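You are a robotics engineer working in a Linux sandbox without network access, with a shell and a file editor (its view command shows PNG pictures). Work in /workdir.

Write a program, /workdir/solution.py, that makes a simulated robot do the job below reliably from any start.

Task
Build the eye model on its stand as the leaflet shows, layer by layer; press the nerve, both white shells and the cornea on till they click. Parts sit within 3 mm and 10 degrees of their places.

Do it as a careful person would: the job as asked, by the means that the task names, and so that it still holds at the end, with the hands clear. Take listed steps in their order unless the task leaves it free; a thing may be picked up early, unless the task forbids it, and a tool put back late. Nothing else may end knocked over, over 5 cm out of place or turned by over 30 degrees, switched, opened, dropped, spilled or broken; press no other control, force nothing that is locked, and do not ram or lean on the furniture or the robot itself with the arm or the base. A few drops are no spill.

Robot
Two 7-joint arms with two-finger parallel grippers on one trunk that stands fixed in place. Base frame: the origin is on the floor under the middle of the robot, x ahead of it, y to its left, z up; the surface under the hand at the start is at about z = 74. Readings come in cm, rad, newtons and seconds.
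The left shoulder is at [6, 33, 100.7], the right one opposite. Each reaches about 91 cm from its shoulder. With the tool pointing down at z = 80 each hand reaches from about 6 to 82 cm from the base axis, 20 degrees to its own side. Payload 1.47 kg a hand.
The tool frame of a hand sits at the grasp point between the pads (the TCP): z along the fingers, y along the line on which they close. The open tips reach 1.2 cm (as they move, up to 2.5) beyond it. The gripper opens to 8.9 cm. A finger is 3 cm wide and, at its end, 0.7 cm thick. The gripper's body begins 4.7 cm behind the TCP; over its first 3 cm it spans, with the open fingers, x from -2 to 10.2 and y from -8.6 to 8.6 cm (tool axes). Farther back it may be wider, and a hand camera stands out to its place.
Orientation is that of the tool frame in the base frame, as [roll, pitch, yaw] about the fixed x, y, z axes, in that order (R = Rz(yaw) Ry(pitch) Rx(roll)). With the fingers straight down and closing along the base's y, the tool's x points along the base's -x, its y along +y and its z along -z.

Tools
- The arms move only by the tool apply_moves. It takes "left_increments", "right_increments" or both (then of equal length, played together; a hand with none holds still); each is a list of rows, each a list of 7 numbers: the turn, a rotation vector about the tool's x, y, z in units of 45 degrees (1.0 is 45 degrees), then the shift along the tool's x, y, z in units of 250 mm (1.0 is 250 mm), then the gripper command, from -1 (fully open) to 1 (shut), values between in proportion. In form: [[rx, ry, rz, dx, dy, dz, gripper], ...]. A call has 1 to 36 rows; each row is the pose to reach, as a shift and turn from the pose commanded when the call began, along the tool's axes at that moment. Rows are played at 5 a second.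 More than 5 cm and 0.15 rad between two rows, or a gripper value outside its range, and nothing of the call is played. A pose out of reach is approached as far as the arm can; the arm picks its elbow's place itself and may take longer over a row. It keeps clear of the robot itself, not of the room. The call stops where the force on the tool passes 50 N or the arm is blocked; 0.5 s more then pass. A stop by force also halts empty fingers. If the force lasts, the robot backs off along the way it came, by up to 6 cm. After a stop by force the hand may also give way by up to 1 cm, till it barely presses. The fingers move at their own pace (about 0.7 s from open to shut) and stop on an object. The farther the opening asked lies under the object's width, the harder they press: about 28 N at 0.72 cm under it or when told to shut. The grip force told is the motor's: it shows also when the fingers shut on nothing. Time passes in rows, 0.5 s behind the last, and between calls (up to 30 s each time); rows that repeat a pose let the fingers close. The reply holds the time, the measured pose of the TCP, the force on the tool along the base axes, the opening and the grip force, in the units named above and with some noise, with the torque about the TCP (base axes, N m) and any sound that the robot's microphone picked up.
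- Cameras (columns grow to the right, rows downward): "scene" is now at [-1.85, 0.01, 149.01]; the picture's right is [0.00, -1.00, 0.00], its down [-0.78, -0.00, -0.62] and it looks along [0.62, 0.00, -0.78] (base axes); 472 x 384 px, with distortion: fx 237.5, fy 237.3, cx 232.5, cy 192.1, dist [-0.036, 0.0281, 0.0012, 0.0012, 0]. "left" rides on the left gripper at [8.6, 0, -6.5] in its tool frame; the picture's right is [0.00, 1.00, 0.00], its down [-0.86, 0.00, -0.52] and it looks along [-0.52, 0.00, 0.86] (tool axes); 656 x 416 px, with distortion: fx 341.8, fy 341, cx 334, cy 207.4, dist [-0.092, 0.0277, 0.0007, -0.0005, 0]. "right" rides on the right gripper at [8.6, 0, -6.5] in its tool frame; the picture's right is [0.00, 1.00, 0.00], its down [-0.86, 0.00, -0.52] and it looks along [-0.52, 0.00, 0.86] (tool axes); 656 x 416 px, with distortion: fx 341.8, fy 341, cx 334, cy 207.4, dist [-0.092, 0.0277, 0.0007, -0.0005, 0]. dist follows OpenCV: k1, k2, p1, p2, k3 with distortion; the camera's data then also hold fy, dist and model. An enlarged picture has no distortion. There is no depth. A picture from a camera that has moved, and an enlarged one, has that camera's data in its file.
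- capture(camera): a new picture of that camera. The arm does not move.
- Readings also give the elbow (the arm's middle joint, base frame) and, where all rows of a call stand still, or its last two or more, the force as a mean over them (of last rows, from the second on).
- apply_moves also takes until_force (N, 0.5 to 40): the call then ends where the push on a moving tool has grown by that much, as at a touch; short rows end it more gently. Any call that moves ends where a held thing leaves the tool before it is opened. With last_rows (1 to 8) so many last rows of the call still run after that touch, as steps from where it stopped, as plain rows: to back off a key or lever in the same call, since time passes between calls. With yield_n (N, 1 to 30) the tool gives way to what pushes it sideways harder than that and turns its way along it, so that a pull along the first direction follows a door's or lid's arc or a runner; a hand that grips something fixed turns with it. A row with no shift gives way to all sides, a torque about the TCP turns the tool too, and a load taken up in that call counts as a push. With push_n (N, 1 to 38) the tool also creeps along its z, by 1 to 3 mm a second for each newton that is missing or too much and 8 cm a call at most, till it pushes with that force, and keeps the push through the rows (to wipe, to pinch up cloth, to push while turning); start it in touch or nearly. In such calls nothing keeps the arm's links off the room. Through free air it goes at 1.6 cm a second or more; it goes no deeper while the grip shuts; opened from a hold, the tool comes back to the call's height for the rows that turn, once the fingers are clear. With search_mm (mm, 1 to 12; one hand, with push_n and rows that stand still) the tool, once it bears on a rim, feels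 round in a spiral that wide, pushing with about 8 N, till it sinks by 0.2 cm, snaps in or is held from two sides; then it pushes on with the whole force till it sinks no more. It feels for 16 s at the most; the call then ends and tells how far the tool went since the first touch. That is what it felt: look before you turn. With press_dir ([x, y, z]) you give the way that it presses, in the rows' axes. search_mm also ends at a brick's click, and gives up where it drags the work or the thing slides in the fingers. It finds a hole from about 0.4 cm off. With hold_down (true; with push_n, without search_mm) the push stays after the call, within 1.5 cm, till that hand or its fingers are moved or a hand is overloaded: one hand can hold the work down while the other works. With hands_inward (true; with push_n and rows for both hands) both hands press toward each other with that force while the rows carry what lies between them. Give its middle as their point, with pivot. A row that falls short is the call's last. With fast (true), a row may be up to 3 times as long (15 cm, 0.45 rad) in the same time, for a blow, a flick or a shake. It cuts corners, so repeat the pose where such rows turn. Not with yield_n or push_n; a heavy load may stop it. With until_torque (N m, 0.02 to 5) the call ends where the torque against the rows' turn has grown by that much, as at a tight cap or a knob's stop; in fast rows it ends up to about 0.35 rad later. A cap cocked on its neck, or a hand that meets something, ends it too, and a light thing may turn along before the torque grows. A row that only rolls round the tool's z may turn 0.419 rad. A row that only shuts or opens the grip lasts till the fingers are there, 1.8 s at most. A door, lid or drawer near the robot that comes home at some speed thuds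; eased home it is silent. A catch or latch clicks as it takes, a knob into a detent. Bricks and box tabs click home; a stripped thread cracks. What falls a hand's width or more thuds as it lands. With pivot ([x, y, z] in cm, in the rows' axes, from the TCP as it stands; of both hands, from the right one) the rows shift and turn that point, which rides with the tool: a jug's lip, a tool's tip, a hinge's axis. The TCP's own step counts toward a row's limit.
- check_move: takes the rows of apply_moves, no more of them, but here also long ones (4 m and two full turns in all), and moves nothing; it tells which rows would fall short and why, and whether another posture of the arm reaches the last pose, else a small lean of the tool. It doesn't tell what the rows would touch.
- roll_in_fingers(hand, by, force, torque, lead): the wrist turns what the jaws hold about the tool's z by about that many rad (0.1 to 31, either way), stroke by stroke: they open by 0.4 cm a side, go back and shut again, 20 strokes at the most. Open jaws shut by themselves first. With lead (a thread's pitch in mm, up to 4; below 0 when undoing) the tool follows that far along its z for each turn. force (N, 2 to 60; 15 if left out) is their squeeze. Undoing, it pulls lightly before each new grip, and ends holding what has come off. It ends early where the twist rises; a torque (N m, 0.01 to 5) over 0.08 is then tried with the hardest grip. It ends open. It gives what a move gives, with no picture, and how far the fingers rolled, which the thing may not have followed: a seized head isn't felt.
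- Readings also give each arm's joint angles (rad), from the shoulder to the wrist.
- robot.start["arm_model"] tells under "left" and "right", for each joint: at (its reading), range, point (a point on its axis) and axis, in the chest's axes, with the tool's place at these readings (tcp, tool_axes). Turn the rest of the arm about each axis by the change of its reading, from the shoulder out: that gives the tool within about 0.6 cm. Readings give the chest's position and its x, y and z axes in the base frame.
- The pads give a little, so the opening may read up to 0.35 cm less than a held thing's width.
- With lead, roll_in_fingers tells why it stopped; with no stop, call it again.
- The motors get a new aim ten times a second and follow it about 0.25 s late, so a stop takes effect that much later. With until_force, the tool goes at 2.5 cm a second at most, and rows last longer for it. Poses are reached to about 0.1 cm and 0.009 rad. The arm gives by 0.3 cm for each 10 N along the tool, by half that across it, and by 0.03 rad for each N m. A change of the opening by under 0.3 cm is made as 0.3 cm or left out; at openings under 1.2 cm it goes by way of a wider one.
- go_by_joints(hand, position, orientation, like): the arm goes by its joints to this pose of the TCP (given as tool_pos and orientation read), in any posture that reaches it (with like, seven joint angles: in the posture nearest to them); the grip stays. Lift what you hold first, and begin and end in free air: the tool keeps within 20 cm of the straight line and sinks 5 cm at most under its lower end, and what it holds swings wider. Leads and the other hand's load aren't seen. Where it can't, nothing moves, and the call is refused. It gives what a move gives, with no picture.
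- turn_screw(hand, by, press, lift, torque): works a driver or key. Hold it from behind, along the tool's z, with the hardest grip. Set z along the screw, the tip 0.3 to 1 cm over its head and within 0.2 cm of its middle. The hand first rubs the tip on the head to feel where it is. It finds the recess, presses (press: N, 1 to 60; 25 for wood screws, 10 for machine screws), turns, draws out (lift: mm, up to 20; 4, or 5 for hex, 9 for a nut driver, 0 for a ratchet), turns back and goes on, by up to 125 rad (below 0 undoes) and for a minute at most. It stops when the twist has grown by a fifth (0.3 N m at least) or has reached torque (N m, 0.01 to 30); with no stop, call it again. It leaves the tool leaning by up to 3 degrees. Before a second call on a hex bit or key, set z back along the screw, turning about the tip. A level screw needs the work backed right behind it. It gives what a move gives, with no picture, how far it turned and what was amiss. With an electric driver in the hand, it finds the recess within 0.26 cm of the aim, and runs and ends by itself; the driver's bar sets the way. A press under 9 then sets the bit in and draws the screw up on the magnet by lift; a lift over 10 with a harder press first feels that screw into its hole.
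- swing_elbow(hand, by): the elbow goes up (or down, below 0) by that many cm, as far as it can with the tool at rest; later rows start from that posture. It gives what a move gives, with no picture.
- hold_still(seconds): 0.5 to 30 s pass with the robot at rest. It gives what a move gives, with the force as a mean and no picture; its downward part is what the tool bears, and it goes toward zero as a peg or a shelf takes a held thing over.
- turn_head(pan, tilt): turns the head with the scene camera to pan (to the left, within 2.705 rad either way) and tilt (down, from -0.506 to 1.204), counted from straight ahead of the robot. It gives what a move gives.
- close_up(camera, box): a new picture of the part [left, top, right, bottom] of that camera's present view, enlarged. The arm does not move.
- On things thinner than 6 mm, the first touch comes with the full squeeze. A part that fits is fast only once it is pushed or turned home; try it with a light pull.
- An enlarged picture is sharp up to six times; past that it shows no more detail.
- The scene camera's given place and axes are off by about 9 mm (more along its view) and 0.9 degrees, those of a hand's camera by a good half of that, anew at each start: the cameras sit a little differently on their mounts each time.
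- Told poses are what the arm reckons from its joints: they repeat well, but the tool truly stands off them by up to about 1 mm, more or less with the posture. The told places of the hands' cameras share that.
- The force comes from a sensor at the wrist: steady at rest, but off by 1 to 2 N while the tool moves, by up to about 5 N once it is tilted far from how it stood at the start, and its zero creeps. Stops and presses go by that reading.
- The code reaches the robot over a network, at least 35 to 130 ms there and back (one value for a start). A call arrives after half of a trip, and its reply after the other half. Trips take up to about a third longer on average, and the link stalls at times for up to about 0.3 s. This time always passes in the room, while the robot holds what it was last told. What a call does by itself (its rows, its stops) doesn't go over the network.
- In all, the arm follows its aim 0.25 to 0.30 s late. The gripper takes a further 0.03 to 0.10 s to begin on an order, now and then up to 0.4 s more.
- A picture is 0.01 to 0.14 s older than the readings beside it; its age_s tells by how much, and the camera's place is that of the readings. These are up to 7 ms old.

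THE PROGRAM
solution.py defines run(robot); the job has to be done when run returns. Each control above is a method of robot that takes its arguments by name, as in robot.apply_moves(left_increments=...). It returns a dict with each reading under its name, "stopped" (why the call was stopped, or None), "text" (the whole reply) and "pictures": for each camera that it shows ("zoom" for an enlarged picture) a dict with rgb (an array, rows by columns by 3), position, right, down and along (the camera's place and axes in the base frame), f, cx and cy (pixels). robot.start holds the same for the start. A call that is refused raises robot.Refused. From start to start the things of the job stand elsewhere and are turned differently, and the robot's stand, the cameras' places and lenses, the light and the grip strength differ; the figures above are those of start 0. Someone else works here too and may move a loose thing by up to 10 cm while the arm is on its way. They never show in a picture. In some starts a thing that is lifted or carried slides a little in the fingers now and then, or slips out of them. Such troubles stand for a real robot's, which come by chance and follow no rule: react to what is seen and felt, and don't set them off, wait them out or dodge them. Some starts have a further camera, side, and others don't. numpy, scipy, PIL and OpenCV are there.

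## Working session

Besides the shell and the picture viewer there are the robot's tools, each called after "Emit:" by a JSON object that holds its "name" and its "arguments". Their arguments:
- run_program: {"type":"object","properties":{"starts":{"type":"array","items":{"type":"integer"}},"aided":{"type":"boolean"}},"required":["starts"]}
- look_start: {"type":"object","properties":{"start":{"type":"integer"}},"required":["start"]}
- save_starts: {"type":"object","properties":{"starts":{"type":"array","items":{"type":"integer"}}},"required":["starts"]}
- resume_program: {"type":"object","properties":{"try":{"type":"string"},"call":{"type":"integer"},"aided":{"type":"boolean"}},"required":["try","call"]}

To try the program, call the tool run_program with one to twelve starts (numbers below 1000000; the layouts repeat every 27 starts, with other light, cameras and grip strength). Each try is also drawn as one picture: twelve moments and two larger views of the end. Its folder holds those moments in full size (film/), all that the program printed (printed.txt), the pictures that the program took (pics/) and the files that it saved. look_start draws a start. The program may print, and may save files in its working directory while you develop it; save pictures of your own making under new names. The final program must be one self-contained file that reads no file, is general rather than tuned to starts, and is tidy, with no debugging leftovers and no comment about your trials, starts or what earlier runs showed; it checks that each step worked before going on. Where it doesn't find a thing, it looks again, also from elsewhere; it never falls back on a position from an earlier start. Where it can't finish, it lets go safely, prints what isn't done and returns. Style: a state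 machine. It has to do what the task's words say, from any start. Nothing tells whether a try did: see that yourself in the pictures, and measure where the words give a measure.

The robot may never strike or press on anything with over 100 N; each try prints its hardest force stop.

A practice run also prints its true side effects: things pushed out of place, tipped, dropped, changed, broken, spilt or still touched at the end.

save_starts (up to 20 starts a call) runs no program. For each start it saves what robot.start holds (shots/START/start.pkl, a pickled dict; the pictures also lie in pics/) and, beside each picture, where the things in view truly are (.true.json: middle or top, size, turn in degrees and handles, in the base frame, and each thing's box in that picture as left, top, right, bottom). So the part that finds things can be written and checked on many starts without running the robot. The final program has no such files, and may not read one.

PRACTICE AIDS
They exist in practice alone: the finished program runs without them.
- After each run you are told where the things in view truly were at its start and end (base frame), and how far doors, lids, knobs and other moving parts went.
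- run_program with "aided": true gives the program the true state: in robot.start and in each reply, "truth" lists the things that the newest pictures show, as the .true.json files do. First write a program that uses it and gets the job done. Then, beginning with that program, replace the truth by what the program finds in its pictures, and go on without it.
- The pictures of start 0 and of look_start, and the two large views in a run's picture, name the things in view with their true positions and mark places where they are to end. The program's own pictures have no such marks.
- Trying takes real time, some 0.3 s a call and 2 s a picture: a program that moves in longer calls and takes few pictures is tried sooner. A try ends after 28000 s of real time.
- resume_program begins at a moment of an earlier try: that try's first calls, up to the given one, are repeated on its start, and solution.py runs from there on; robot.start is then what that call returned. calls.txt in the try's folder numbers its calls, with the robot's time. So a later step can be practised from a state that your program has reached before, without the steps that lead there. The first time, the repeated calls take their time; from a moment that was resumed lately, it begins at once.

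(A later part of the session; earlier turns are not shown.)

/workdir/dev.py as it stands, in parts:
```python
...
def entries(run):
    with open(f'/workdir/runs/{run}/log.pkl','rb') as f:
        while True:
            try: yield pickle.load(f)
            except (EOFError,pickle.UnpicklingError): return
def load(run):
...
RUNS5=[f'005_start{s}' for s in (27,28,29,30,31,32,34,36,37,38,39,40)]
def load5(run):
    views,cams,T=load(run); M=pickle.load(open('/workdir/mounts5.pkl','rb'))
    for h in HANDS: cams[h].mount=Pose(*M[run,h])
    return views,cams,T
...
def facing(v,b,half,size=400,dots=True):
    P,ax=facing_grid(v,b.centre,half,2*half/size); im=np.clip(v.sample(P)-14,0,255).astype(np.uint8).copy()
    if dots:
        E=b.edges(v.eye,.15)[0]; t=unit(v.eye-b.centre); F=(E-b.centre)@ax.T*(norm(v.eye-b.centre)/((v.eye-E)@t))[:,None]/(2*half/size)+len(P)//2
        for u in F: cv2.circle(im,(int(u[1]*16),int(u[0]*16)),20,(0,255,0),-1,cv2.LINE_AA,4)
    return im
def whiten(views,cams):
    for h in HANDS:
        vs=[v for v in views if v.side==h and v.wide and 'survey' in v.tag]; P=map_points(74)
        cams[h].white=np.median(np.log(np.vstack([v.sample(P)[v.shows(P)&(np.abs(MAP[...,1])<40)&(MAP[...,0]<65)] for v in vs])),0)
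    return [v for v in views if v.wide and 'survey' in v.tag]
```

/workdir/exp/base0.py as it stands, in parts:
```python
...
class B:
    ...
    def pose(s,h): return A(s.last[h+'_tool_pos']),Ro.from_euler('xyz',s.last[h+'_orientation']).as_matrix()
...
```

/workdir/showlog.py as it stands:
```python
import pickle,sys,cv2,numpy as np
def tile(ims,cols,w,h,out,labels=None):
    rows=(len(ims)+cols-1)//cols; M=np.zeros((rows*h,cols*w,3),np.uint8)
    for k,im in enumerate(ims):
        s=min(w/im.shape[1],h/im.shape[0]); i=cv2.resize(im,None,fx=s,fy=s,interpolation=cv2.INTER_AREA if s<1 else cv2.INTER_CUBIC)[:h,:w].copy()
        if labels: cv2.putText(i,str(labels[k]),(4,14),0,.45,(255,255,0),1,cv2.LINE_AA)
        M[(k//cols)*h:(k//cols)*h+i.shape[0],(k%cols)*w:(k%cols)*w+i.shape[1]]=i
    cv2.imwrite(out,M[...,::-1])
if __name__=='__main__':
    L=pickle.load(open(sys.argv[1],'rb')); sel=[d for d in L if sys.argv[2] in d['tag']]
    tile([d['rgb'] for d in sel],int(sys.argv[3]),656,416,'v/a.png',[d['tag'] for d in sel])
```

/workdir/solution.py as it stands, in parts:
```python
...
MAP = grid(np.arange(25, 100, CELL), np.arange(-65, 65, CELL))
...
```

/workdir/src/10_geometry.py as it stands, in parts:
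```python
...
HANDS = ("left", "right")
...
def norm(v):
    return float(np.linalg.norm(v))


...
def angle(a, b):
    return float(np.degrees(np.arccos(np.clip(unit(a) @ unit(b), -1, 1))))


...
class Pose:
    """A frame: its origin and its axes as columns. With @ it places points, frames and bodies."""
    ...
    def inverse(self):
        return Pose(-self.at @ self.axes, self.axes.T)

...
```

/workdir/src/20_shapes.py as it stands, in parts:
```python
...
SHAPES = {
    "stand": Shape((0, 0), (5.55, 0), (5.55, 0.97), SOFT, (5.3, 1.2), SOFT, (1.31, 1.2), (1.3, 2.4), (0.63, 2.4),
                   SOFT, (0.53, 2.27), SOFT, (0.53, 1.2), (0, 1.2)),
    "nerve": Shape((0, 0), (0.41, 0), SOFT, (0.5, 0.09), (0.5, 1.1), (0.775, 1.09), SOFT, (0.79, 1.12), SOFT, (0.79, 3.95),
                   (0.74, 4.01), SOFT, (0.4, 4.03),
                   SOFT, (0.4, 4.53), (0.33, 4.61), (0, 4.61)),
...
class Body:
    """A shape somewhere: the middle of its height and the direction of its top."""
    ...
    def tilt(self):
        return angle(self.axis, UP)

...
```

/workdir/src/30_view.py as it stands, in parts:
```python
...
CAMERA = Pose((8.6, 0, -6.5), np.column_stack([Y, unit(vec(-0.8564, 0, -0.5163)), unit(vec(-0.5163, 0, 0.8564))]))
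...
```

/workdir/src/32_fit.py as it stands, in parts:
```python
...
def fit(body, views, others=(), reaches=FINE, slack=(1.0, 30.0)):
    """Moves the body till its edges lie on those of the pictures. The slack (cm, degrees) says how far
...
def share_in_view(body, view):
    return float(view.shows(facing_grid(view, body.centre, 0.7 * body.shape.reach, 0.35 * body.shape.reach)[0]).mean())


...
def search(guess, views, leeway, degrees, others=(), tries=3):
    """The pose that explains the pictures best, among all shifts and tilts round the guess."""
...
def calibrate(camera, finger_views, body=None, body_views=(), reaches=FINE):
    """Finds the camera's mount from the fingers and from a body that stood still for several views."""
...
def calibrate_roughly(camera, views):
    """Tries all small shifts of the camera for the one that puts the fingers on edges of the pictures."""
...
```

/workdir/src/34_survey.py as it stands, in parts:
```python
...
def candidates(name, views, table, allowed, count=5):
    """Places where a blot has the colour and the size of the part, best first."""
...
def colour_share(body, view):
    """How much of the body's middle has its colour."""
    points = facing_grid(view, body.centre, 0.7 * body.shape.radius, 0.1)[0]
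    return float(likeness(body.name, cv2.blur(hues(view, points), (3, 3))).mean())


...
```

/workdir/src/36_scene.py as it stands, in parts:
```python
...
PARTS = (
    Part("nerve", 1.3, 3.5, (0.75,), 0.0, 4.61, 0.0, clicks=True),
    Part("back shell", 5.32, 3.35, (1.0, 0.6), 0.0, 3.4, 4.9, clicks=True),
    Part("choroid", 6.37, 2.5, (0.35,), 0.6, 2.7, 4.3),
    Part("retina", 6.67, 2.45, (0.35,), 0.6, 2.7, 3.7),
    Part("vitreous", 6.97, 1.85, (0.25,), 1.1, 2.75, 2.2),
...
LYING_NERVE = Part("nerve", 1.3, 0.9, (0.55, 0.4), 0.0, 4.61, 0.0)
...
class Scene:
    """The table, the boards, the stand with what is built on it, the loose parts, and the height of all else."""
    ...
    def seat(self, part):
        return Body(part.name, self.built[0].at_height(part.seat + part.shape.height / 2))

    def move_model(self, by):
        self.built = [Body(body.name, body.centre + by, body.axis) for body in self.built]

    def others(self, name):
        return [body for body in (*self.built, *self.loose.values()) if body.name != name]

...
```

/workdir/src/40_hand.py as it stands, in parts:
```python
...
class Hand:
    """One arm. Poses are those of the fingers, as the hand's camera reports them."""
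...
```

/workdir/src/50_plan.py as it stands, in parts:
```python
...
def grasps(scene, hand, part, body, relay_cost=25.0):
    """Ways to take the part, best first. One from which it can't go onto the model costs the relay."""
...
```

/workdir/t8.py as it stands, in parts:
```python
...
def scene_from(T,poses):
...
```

```bash
cd /workdir; cat > t11.py <<'E'
from dev import *
P5=pickle.load(open('poses5.pkl','rb'))
sel=RUNS5[int(sys.argv[1])::2]
for run in sel:
    views,cams,T=load5(run); W=whiten(views,cams); o=[]; t=time.time()
    for n in SHAPES:
        C=candidates(n,W,74.0,np.abs(MAP[...,1])<50,4); res=[]
        for c in C:
            b=search(Body(n,c),W,2.5 if 'shell' in n else 1.6,0 if n=='stand' else 180,tries=2)
            vs=[v for v in W if share_in_view(b,v)>.55]
            res.append((b.support,np.mean([colour_share(b,v) for v in vs]) if vs else 0,norm(b.centre-T[n]['centre']),angle(b.axis,P5[run,n][1]) if n!='stand' else 0,len(vs)))
        good=[r for r in res if r[2]<1.5]; bad=[r for r in res if r[2]>=1.5]
        g=max(good) if good else None
        o.append('%s %s%s'%(n[:3],'%.2f/%.1f e%.1f a%.0f'%g[:4] if g else 'NONE',' x%.2f/%.1f'%max(bad)[:2] if bad else ''))
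    print(run[9:],'|'.join(o),'t%.0f'%(time.time()-t),flush=True)
E
(OMP_NUM_THREADS=1 python t11.py 0 > /tmp/a0 2>&1 & OMP_NUM_THREADS=1 python t11.py 1 > /tmp/a1 2>&1; wait); cat /tmp/a0 /tmp/a1
```

```text
27 sta 0.81/0.5 e0.1 a0 x0.23/0.3|ner 0.85/1.0 e0.2 a1 x0.35/0.0|bac 0.72/0.6 e0.1 a1 x0.68/0.9|cho 0.58/0.9 e0.3 a1|ret 0.76/0.9 e0.2 a2 x0.47/0.9|vit 0.73/1.0 e0.4 a1 x0.43/0.8|len 0.85/1.0 e0.3 a1 x0.75/0.2|rin 0.51/0.6 e0.1 a14 x0.56/0.1|iri 0.78/1.0 e0.2 a1|fro 0.77/0.8 e0.3 a0 x0.58/0.8|cor 0.86/1.0 e0.4 a4 x0.54/0.9 t14
29 sta 0.81/0.5 e0.1 a0 x0.29/0.3|ner 0.82/1.0 e0.3 a0 x0.44/0.0|bac 0.67/0.9 e0.4 a0 x0.69/0.8|cho 0.54/0.9 e0.2 a1 x0.31/0.1|ret 0.70/0.9 e0.1 a3 x0.56/0.6|vit 0.62/0.9 e0.5 a1 x0.28/0.6|len 0.82/1.0 e0.2 a0 x0.63/0.0|rin 0.59/0.6 e0.2 a4 x0.75/0.0|iri 0.79/0.9 e0.3 a3|fro 0.82/0.8 e0.1 a0 x0.74/0.7|cor 0.65/0.7 e0.6 a3 x0.41/0.8 t16
31 sta 0.83/0.6 e0.0 a0 x0.23/0.7|ner 0.82/1.0 e0.2 a0 x0.59/0.3|bac 0.80/0.8 e0.0 a0 x0.70/0.7|cho 0.62/0.9 e0.3 a1 x0.28/0.2|ret 0.84/0.9 e0.3 a0 x0.56/0.9|vit 0.54/1.0 e0.6 a3 x0.48/0.5|len 0.85/1.0 e0.1 a6 x0.96/0.0|rin 0.65/0.6 e0.0 a1 x0.35/0.1|iri 0.75/0.9 e0.1 a3|fro 0.79/0.8 e0.1 a0 x0.76/0.7|cor 0.71/0.9 e0.3 a5 x0.43/0.8 t15
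34 sta 0.86/0.7 e0.1 a0 x0.36/0.0|ner 0.79/1.0 e0.1 a0 x0.47/0.0|bac 0.89/0.6 e0.5 a0 x0.52/1.0|cho 0.54/0.7 e0.3 a1 x0.36/0.2|ret 0.82/0.9 e0.3 a1 x0.51/0.9|vit 0.69/0.9 e0.8 a0 x0.50/0.5|len 0.83/1.0 e0.1 a5 x0.62/0.3|rin 0.70/0.5 e0.2 a3 x0.34/0.1|iri 0.62/0.7 e0.0 a2 x0.64/0.2|fro 0.84/0.8 e0.2 a1 x0.85/0.6|cor 0.84/1.0 e0.3 a3 x0.46/0.2 t13
37 sta 0.85/0.5 e0.0 a0 x0.24/0.3|ner 0.82/1.0 e0.6 a1 x0.39/0.0|bac 0.84/0.7 e0.1 a5 x0.80/0.0|cho 0.66/0.8 e0.1 a2|ret 0.79/0.8 e0.2 a1 x0.64/0.9|vit 0.63/0.8 e0.1 a1 x0.23/0.5|len 0.80/1.0 e0.3 a2 x0.58/0.3|rin 0.73/0.6 e0.1 a2 x0.67/0.1|iri 0.82/0.9 e0.1 a3|fro 0.82/0.7 e0.1 a0 x0.80/0.0|cor 0.62/0.9 e0.4 a0 x0.44/0.6 t12
39 sta 0.85/0.5 e0.1 a0 x0.31/0.3|ner 0.84/1.0 e0.1 a0 x0.42/0.0|bac 0.80/0.9 e0.1 a1 x0.68/0.9|cho 0.67/0.9 e0.1 a1 x0.50/0.0|ret 0.82/0.9 e0.1 a1 x0.58/0.6|vit 0.72/0.9 e0.4 a0 x0.36/0.2|len 0.82/1.0 e0.2 a0 x0.69/0.7|rin 0.59/0.7 e0.6 a2 x0.49/0.0|iri 0.84/0.9 e0.1 a1 x0.50/0.2|fro 0.84/0.8 e0.0 a1 x0.62/0.6|cor 0.71/0.9 e0.4 a1 x0.40/0.3 t13
28 sta 0.82/0.7 e0.2 a0 x0.23/0.4|ner 0.75/1.0 e0.5 a0 x0.42/0.1|bac 0.73/0.9 e0.3 a1 x0.74/0.0|cho 0.64/0.9 e0.2 a0|ret 0.84/0.9 e0.3 a1 x0.53/0.9|vit 0.72/0.9 e0.4 a0 x0.54/0.4|len 0.82/0.9 e0.1 a3 x0.64/0.0|rin 0.67/0.6 e0.3 a1|iri 0.76/0.9 e0.1 a3 x0.49/0.2|fro 0.86/0.7 e0.2 a0 x0.62/0.0|cor 0.89/1.0 e0.2 a1 x0.40/0.7 t13
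30 sta 0.81/0.5 e0.1 a0 x0.22/0.7|ner 0.78/1.0 e0.2 a0 x0.55/0.4|bac 0.80/0.7 e0.1 a1 x0.81/0.9|cho 0.68/0.9 e0.2 a1 x0.33/0.9|ret 0.74/0.8 e0.2 a1 x0.58/0.9|vit 0.62/0.8 e0.3 a0 x0.31/0.3|len 0.80/0.9 e0.2 a3 x0.59/0.9|rin 0.59/0.6 e0.2 a4|iri 0.75/0.9 e0.1 a3|fro 0.77/0.7 e0.1 a1 x0.75/0.8|cor 0.68/0.9 e0.5 a8 x0.47/0.6 t13
32 sta 0.86/0.4 e0.2 a0 x0.24/0.4|ner 0.81/1.0 e0.1 a1 x0.49/0.1|bac 0.85/0.8 e0.1 a1 x0.62/0.8|cho 0.65/0.8 e0.2 a2|ret 0.81/0.9 e0.2 a1 x0.67/0.9|vit 0.66/1.0 e0.3 a1 x0.36/0.2|len 0.83/1.0 e0.3 a1 x0.72/0.3|rin 0.74/0.6 e0.3 a4 x0.29/0.1|iri 0.84/0.9 e0.1 a3 x0.43/0.2|fro 0.87/0.7 e0.0 a0 x0.71/0.9|cor 0.82/1.0 e0.3 a4 x0.42/0.9 t14
36 sta 0.82/0.5 e0.1 a0 x0.42/0.0|ner 0.82/1.0 e0.2 a0 x0.35/0.0|bac 0.57/0.8 e1.0 a5 x0.69/0.6|cho 0.60/0.9 e0.2 a1 x0.31/0.2|ret 0.67/0.9 e0.1 a3 x0.81/0.0|vit 0.52/0.9 e0.3 a4 x0.43/0.1|len 0.82/1.0 e0.1 a4 x0.60/0.2|rin 0.58/0.6 e0.2 a6 x0.32/0.3|iri 0.72/0.9 e0.2 a1 x0.46/0.1|fro 0.83/0.7 e0.1 a0 x0.77/0.8|cor 0.81/1.0 e0.4 a10 x0.47/0.8 t14
38 sta 0.82/0.5 e0.2 a0 x0.27/0.3|ner 0.77/1.0 e0.2 a1 x0.45/0.0|bac 0.79/1.0 e0.3 a1 x0.61/0.8|cho 0.53/0.9 e0.3 a1|ret 0.82/0.9 e0.4 a1 x0.51/0.9|vit 0.65/0.9 e0.5 a0 x0.32/0.1|len 0.83/1.0 e0.2 a1 x0.63/0.0|rin 0.67/0.6 e0.4 a3 x0.34/0.0|iri 0.83/0.9 e0.2 a6 x0.43/0.2|fro 0.73/0.8 e0.3 a1 x0.64/1.0|cor 0.82/1.0 e0.4 a2 x0.44/0.7 t13
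40 sta 0.83/0.6 e0.1 a0 x0.23/0.7|ner 0.73/1.0 e0.2 a1|bac 0.83/0.9 e0.1 a1 x0.73/0.8|cho 0.65/0.9 e0.1 a1 x0.32/0.2|ret 0.82/0.8 e0.2 a1 x0.59/0.9|vit 0.66/0.9 e0.7 a1 x0.30/0.5|len 0.81/1.0 e0.1 a6 x0.81/0.1|rin 0.62/0.6 e0.5 a44 x0.38/0.2|iri 0.75/0.9 e0.1 a2|fro 0.83/0.7 e0.2 a0 x0.77/0.8|cor 0.73/0.9 e0.4 a4 x0.42/0.8 t12
```

```bash
cd /workdir; cat > t12.py <<'E'
from t8 import *
P5=pickle.load(open('poses5.pkl','rb')); ims=[]
for run in RUNS5:
    views,cams,T=load5(run)
    S=scene_from(T,{p.name:Body(p.name,*P5[run,p.name][:2]) for p in PARTS}); H=[Hand(R,s) for s in HANDS]
    b=S.loose['nerve']; pose,f=S.boards[0]; l=pose.inverse()@b
    o=[]
    for h in H:
        g=next(grasps(S,h,LYING_NERVE,b),None); o.append('%.0f'%g[0] if g else 'none')
    print(run[9:],b.centre,b.axis,'local',l.centre,l.axis,o)
    if run[9:] in('34','38','27','30','39','32'):
        v=[v for v in views if v.tag.endswith('nerve')][0]; W=[v for v in views if v.wide and 'survey' in v.tag and share_in_view(b,v)>.9]
        ims.append(facing(min(W,key=lambda v:norm(v.eye-b.centre)),b,8))
tile(ims,3,400,400,'v/a.png')
E
python t12.py
```

```text
27 [59.1  24.78 75.66] [-0.82  0.57  0.  ] local [-0.62  6.55  0.86] [-0.89  0.45  0.  ] ['4', 'none']
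28 [44.4  19.57 74.64] [ 0.33 -0.94 -0.  ] local [-17.83   5.04  -0.16] [ 0.25 -0.97 -0.  ] ['3', '3']
29 [55.52 29.4  75.63] [-1.   0.1  0. ] local [-2.51 -0.62  0.83] [-0.97  0.25  0.  ] ['5', 'none']
30 [59.33 16.54 75.47] [0.81 0.59 0.01] local [-8.11 -1.48  0.67] [0.78 0.63 0.01] ['3', '9']
31 [58.67 11.23 75.43] [0.44 0.9  0.03] local [-5.77 -0.07  0.63] [0.32 0.95 0.03] ['3', '5']
32 [61.6  21.72 75.55] [ 0.94 -0.35  0.  ] local [ 4.9  -4.58  0.75] [ 0.94 -0.35  0.  ] ['4', 'none']
34 [64.52 18.47 75.38] [0.87 0.5  0.01] local [-2.18  7.17  0.58] [0.87 0.5  0.01] ['none', 'none']
36 [61.57 27.25 75.64] [-0.05 -1.   -0.01] local [-1.43  0.85  0.84] [-0.05 -1.   -0.01] ['5', 'none']
37 [54.59 28.04 75.36] [0.96 0.29 0.  ] local [-1.19  0.59  0.56] [0.97 0.26 0.  ] ['2', 'none']
38 [63.55 26.36 75.54] [-0.45  0.89  0.01] local [6.01 5.31 0.74] [-0.53  0.85  0.01] ['none', 'none']
39 [51.24 30.85 75.57] [-0.94 -0.35 -0.01] local [-3.37 -0.69  0.77] [-0.94 -0.33 -0.01] ['1', 'none']
40 [60.2  29.97 75.2 ] [-0.09  0.91 -0.41] local [-7.34  9.17  0.4 ] [-0.05  0.91 -0.41] ['3', 'none']
```

View /workdir/v/a.png

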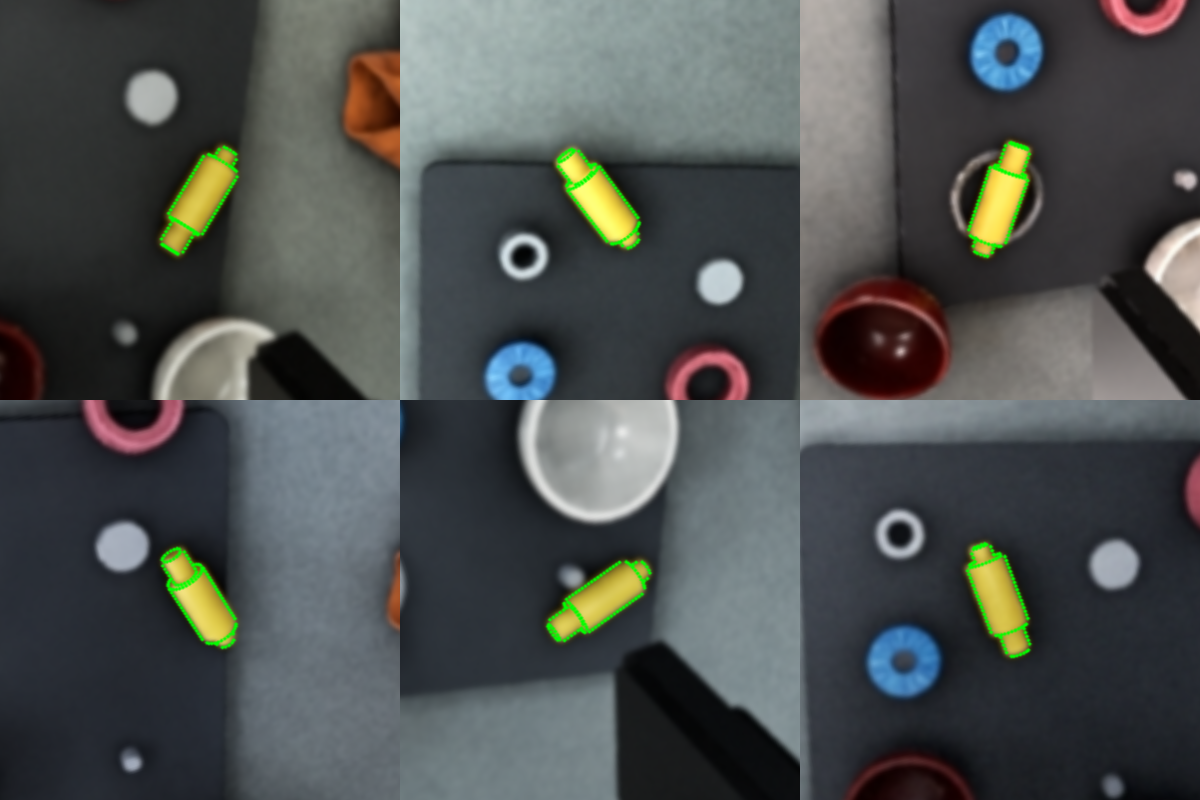

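```bash
cd /workdir; python - <<'E'
from dev import *
prev=None
for e in entries('009_start28'):
    n=e.get('n',0); r=e['reply']
    if e['call']=='apply_moves' and (79<=n<=95 or 128<=n<=134 or 139<=n<=143 or 397<=n<=400 or 408<=n<=409 or 440<=n<=443):
        k=[k for k in e['kw'] if 'incre' in k][0]; s=k.split('_')[0]; row=e['kw'][k][-1]
        print(n,'%.1f'%r['time'],'cmd',np.round(np.array(row[3:6])*25,2),'g%.2f'%row[6],e['kw'].get('push_n',''),r[s+'_tool_pos'],r[s+'_ft_force'],r[s+'_opening'],r[s+'_finger_force'],r.get('heard',''))
views,cams,T=load('009_start28')
cams['left'].mount=Pose((9.03,0,-6.48),CAMERA.axes)
vs=[v for v in views if v.n in range(330,337) or v.n in range(363,370)]
print([(v.n,v.side,v.tag,v.rgb.shape) for v in vs])
tile([v.rgb for v in vs if not v.tag],4,400,400,'v/a.png')
E
```

```text
79 94.9 cmd [ 0.03 -0.03  1.69] g0.81  [64.29, -2.48, 82.45] [0.3, 0.2, 0.0] 1.56 18.4 
80 97.5 cmd [0.06 0.03 1.73] g0.81  [64.44, -2.5, 80.84] [1.8, -0.4, 0.8] 1.56 18.2 
82 99.9 cmd [0. 0. 0.] g0.81 15 [64.6, -2.48, 80.61] [-3.4, -4.0, 15.2] 1.56 18.3 
83 100.8 cmd [-0.01 -0.   -0.25] g0.81  [64.59, -2.48, 80.62] [-1.0, -3.2, 10.6] 1.56 18.2 
84 102.7 cmd [0. 0. 0.] g0.51  [64.57, -2.48, 80.64] [0.0, 0.3, 0.0] 2.0 0.0 
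85 104.0 cmd [-0.18  0.   -4.  ] g0.51  [64.38, -2.47, 83.82] [0.2, -0.1, -0.6] 2.0 0.1 
88 105.7 cmd [-0.34 -0.02 -1.  ] g1.00  [64.68, -2.59, 84.82] [0.3, 0.1, 0.0] 0.0 21.9 
89 106.8 cmd [0.02 0.   1.69] g1.00  [64.6, -2.57, 83.08] [0.3, 0.0, 0.1] 0.0 21.7 
90 108.8 cmd [-0.06  0.01  1.05] g1.00  [64.64, -2.49, 82.5] [0.0, 0.0, 0.5] 0.0 21.4 
91 110.7 cmd [0. 0. 0.] g1.00 15 [64.92, -2.41, 82.44] [-2.0, -1.4, 15.4] 0.0 21.6 
92 112.5 cmd [0. 0. 0.] g1.00 25 [65.02, -2.33, 82.38] [-6.0, -3.8, 25.6] 0.0 22.6 
93 114.4 cmd [0. 0. 0.] g1.00 35 [65.03, -2.3, 82.37] [-11.3, -6.9, 35.8] 0.0 21.7 
94 115.7 cmd [ 0.21 -0.36 -2.97] g1.00  [64.32, -2.84, 82.58] [0.6, 0.3, -0.1] 0.0 21.5 snap
128 148.0 cmd [-0.04  0.02  1.76] g-0.16  [64.85, -2.61, 84.46] [-0.2, 0.1, 0.0] 5.76 16.3 
130 150.4 cmd [0. 0. 0.] g-0.16 15 [64.82, -2.73, 83.85] [-6.4, 3.4, 14.0] 5.76 17.9 
131 151.3 cmd [-0.   -0.   -0.25] g-0.16  [64.81, -2.72, 83.82] [-4.3, 2.7, 10.6] 5.76 17.1 
132 153.2 cmd [0. 0. 0.] g-0.46  [64.77, -2.73, 83.82] [-0.2, 0.3, 0.3] 6.52 0.0 
133 154.5 cmd [-0.03  0.   -4.  ] g-0.46  [64.81, -2.67, 86.99] [0.2, -0.1, 0.0] 6.52 0.1 
139 161.8 cmd [0. 0. 0.] g-0.10 15 [64.93, -2.76, 85.09] [-2.6, 0.9, 13.6] 5.12 4.5 
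140 163.7 cmd [0. 0. 0.] g-0.10 25 [64.97, -2.84, 85.16] [-6.1, 2.6, 25.7] 4.72 6.5 
141 166.3 cmd [0. 0. 0.] g-0.10 35 [65.0, -2.87, 84.91] [-11.3, 5.7, 37.3] 5.28 11.7 snap
142 168.3 cmd [ 0.18  0.3  -3.09] g-0.10  [64.6, -2.42, 85.09] [0.1, 0.1, 0.7] 4.88 0.1 
143 169.5 cmd [0. 0. 0.] g-1.00  [64.6, -2.42, 85.09] [-0.1, 0.2, 0.3] 8.88 0.0 
397 417.5 cmd [ 0.03 -0.02  1.94] g-0.16  [64.71, -2.61, 85.05] [0.3, -0.2, 3.7] 5.8 17.6 
398 419.7 cmd [0. 0. 0.] g-0.16 15 [64.77, -2.56, 85.03] [-3.9, -3.4, 14.4] 5.84 17.8 
399 420.6 cmd [ 0.   -0.   -0.25] g-0.16  [64.76, -2.56, 85.04] [-2.9, -2.9, 11.8] 5.84 18.0 
400 422.9 cmd [0. 0. 0.] g-0.47  [64.72, -2.59, 85.05] [0.6, 0.0, -0.1] 6.56 0.1 
408 433.8 cmd [0. 0. 0.] g0.55 35 [65.0, -2.47, 87.84] [-10.5, -5.9, 33.9] 2.2 5.5 snap
409 435.7 cmd [ 0.12 -0.24 -2.91] g0.55  [64.55, -2.82, 87.98] [0.7, 0.0, -0.4] 2.0 0.1 
440 465.0 cmd [-0.17  0.06  1.68] g0.51  [64.81, -2.64, 88.05] [0.9, -0.3, 0.0] 2.88 17.6 
441 467.3 cmd [0. 0. 0.] g0.51 15 [64.96, -2.63, 87.83] [-3.1, -3.4, 15.1] 2.88 18.1 snap
442 468.2 cmd [ 0.01  0.   -0.25] g0.51  [64.94, -2.64, 87.83] [-1.6, -2.7, 11.4] 2.88 17.8 
443 470.5 cmd [0. 0. 0.] g0.21  [64.88, -2.63, 87.8] [0.4, -0.1, 0.0] 3.56 0.1 
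[(333, 'left', '', (418, 656, 3)), (336, 'left', '', (418, 656, 3)), (366, 'left', '', (418, 656, 3)), (369, 'left', '', (418, 656, 3))]
```

View /workdir/v/a.png

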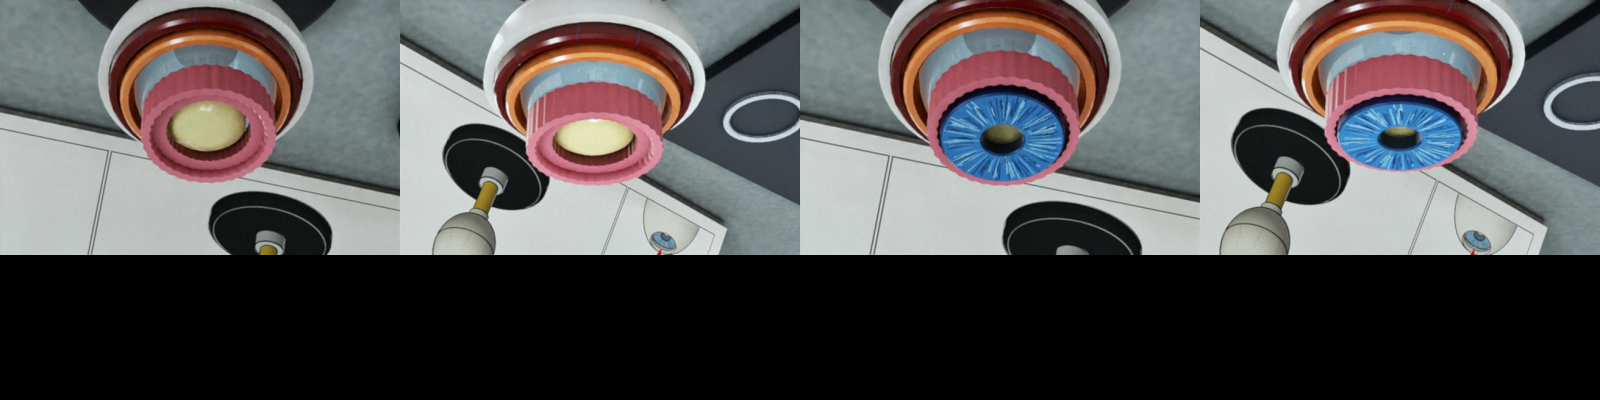

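```bash
cd /workdir; cat > t13.py <<'E'
from dev import *
views,cams,T=load('009_start28')
for h in HANDS:
    W=[v for v in views if v.side==h and v.wide and v.n<28]; calibrate_roughly(cams[h],W[:2]); sv=[v for v in views if v.side==h and not v.wide and v.n<28]
    st=calibrate(cams[h],W,search(Body('stand',(64.7,-2.7,75.2)),sv,1,0),sv); print(st.centre,cams[h].mount.at)
pickle.dump({h:(cams[h].mount.at,cams[h].mount.axes) for h in HANDS},open('m9.pkl','wb'))
S=Scene(); S.built=[Body('stand',(64.6,-2.6,75.2))]; ims=[]
for p,n in zip(PARTS,(100,0,179,214,268,301,336,369,415,458)):
    S.built.append(S.seat(p))
    if not n: continue
    vs=[v for v in views if n-4<v.n<=n and not v.tag]
    big=S.built[2] if len(S.built)>2 else S.built[0]
    f=search(big,vs,.6,0,S.others(big.name)) if p.name!='nerve' else fit(big,vs,S.others(big.name),slack=(.3,.3)); S.move_model(f.centre-big.centre); b=S.built[-1]
    o='%s big %.2f '%(p.name,f.support)
    for kw in (dict(slack=(.3,10)),dict(reaches=(.15,.12,.1,.08,.08),slack=(.3,10))):
        g=fit(b,vs,S.others(b.name),**kw); o+='| %s t%.1f s%.2f '%(g.centre-b.centre,g.tilt(),g.support)
    g=search(b,vs,.8,30,S.others(b.name)); o+='| %s t%.1f s%.2f '%(g.centre-b.centre,g.tilt(),g.support)
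    print(o)
    if p.name in('ring','iris'): ims+=[facing(v,g,2.6) for v in vs]
tile(ims,4,400,400,'v/a.png')
E
python t13.py
```

```text
[64.54 -2.64 75.16] [ 9.03  0.   -6.48]
[64.75 -2.52 75.16] [ 8.    0.18 -5.74]
nerve big 0.94 | [ 0.04 -0.04  0.04] t0.3 s0.84 | [ 0.03 -0.03  0.05] t0.2 s0.83 | [ 0.04 -0.04  0.05] t0.3 s0.84 
choroid big 0.78 | [ 0.01 -0.03  0.05] t0.3 s0.83 | [ 0.02 -0.03  0.04] t0.2 s0.84 | [-0.06 -0.05  0.11] t1.1 s0.75 
retina big 0.84 | [ 0.07 -0.01  0.03] t0.2 s0.91 | [ 0.06 -0.01  0.03] t0.1 s0.92 | [ 0.02  0.06 -0.11] t3.5 s0.74 
vitreous big 0.86 | [ 0.11 -0.05 -0.08] t0.3 s0.84 | [ 0.1  -0.05 -0.07] t0.3 s0.81 | [ 0.11 -0.05 -0.08] t0.3 s0.86 
lens big 0.81 | [ 0.13 -0.09 -0.07] t0.4 s0.95 | [ 0.12 -0.09 -0.07] t1.6 s0.72 | [ 0.13 -0.09 -0.07] t0.3 s0.95 
ring big 0.47 | [-0.1  -0.01 -0.02] t4.0 s0.57 | [ 0.04  0.04 -0.04] t0.2 s0.39 | [-0.02  0.1  -0.21] t0.3 s0.83 
iris big 0.44 | [-0.05 -0.01  0.06] t3.2 s0.42 | [-0.05 -0.03  0.06] t2.1 s0.42 | [-0.02  0.24 -0.54] t0.5 s0.89 
front shell big 0.68 | [-0.02  0.   -0.1 ] t0.1 s0.90 | [-0.02  0.   -0.1 ] t0.1 s0.90 | [-0.02  0.   -0.1 ] t0.1 s0.90 
cornea big 0.96 | [-0.02  0.03 -0.14] t9.7 s0.66 | [ 0.03  0.02 -0.18] t9.3 s0.53 | [-0.1   0.05 -0.19] t1.2 s0.83 
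```

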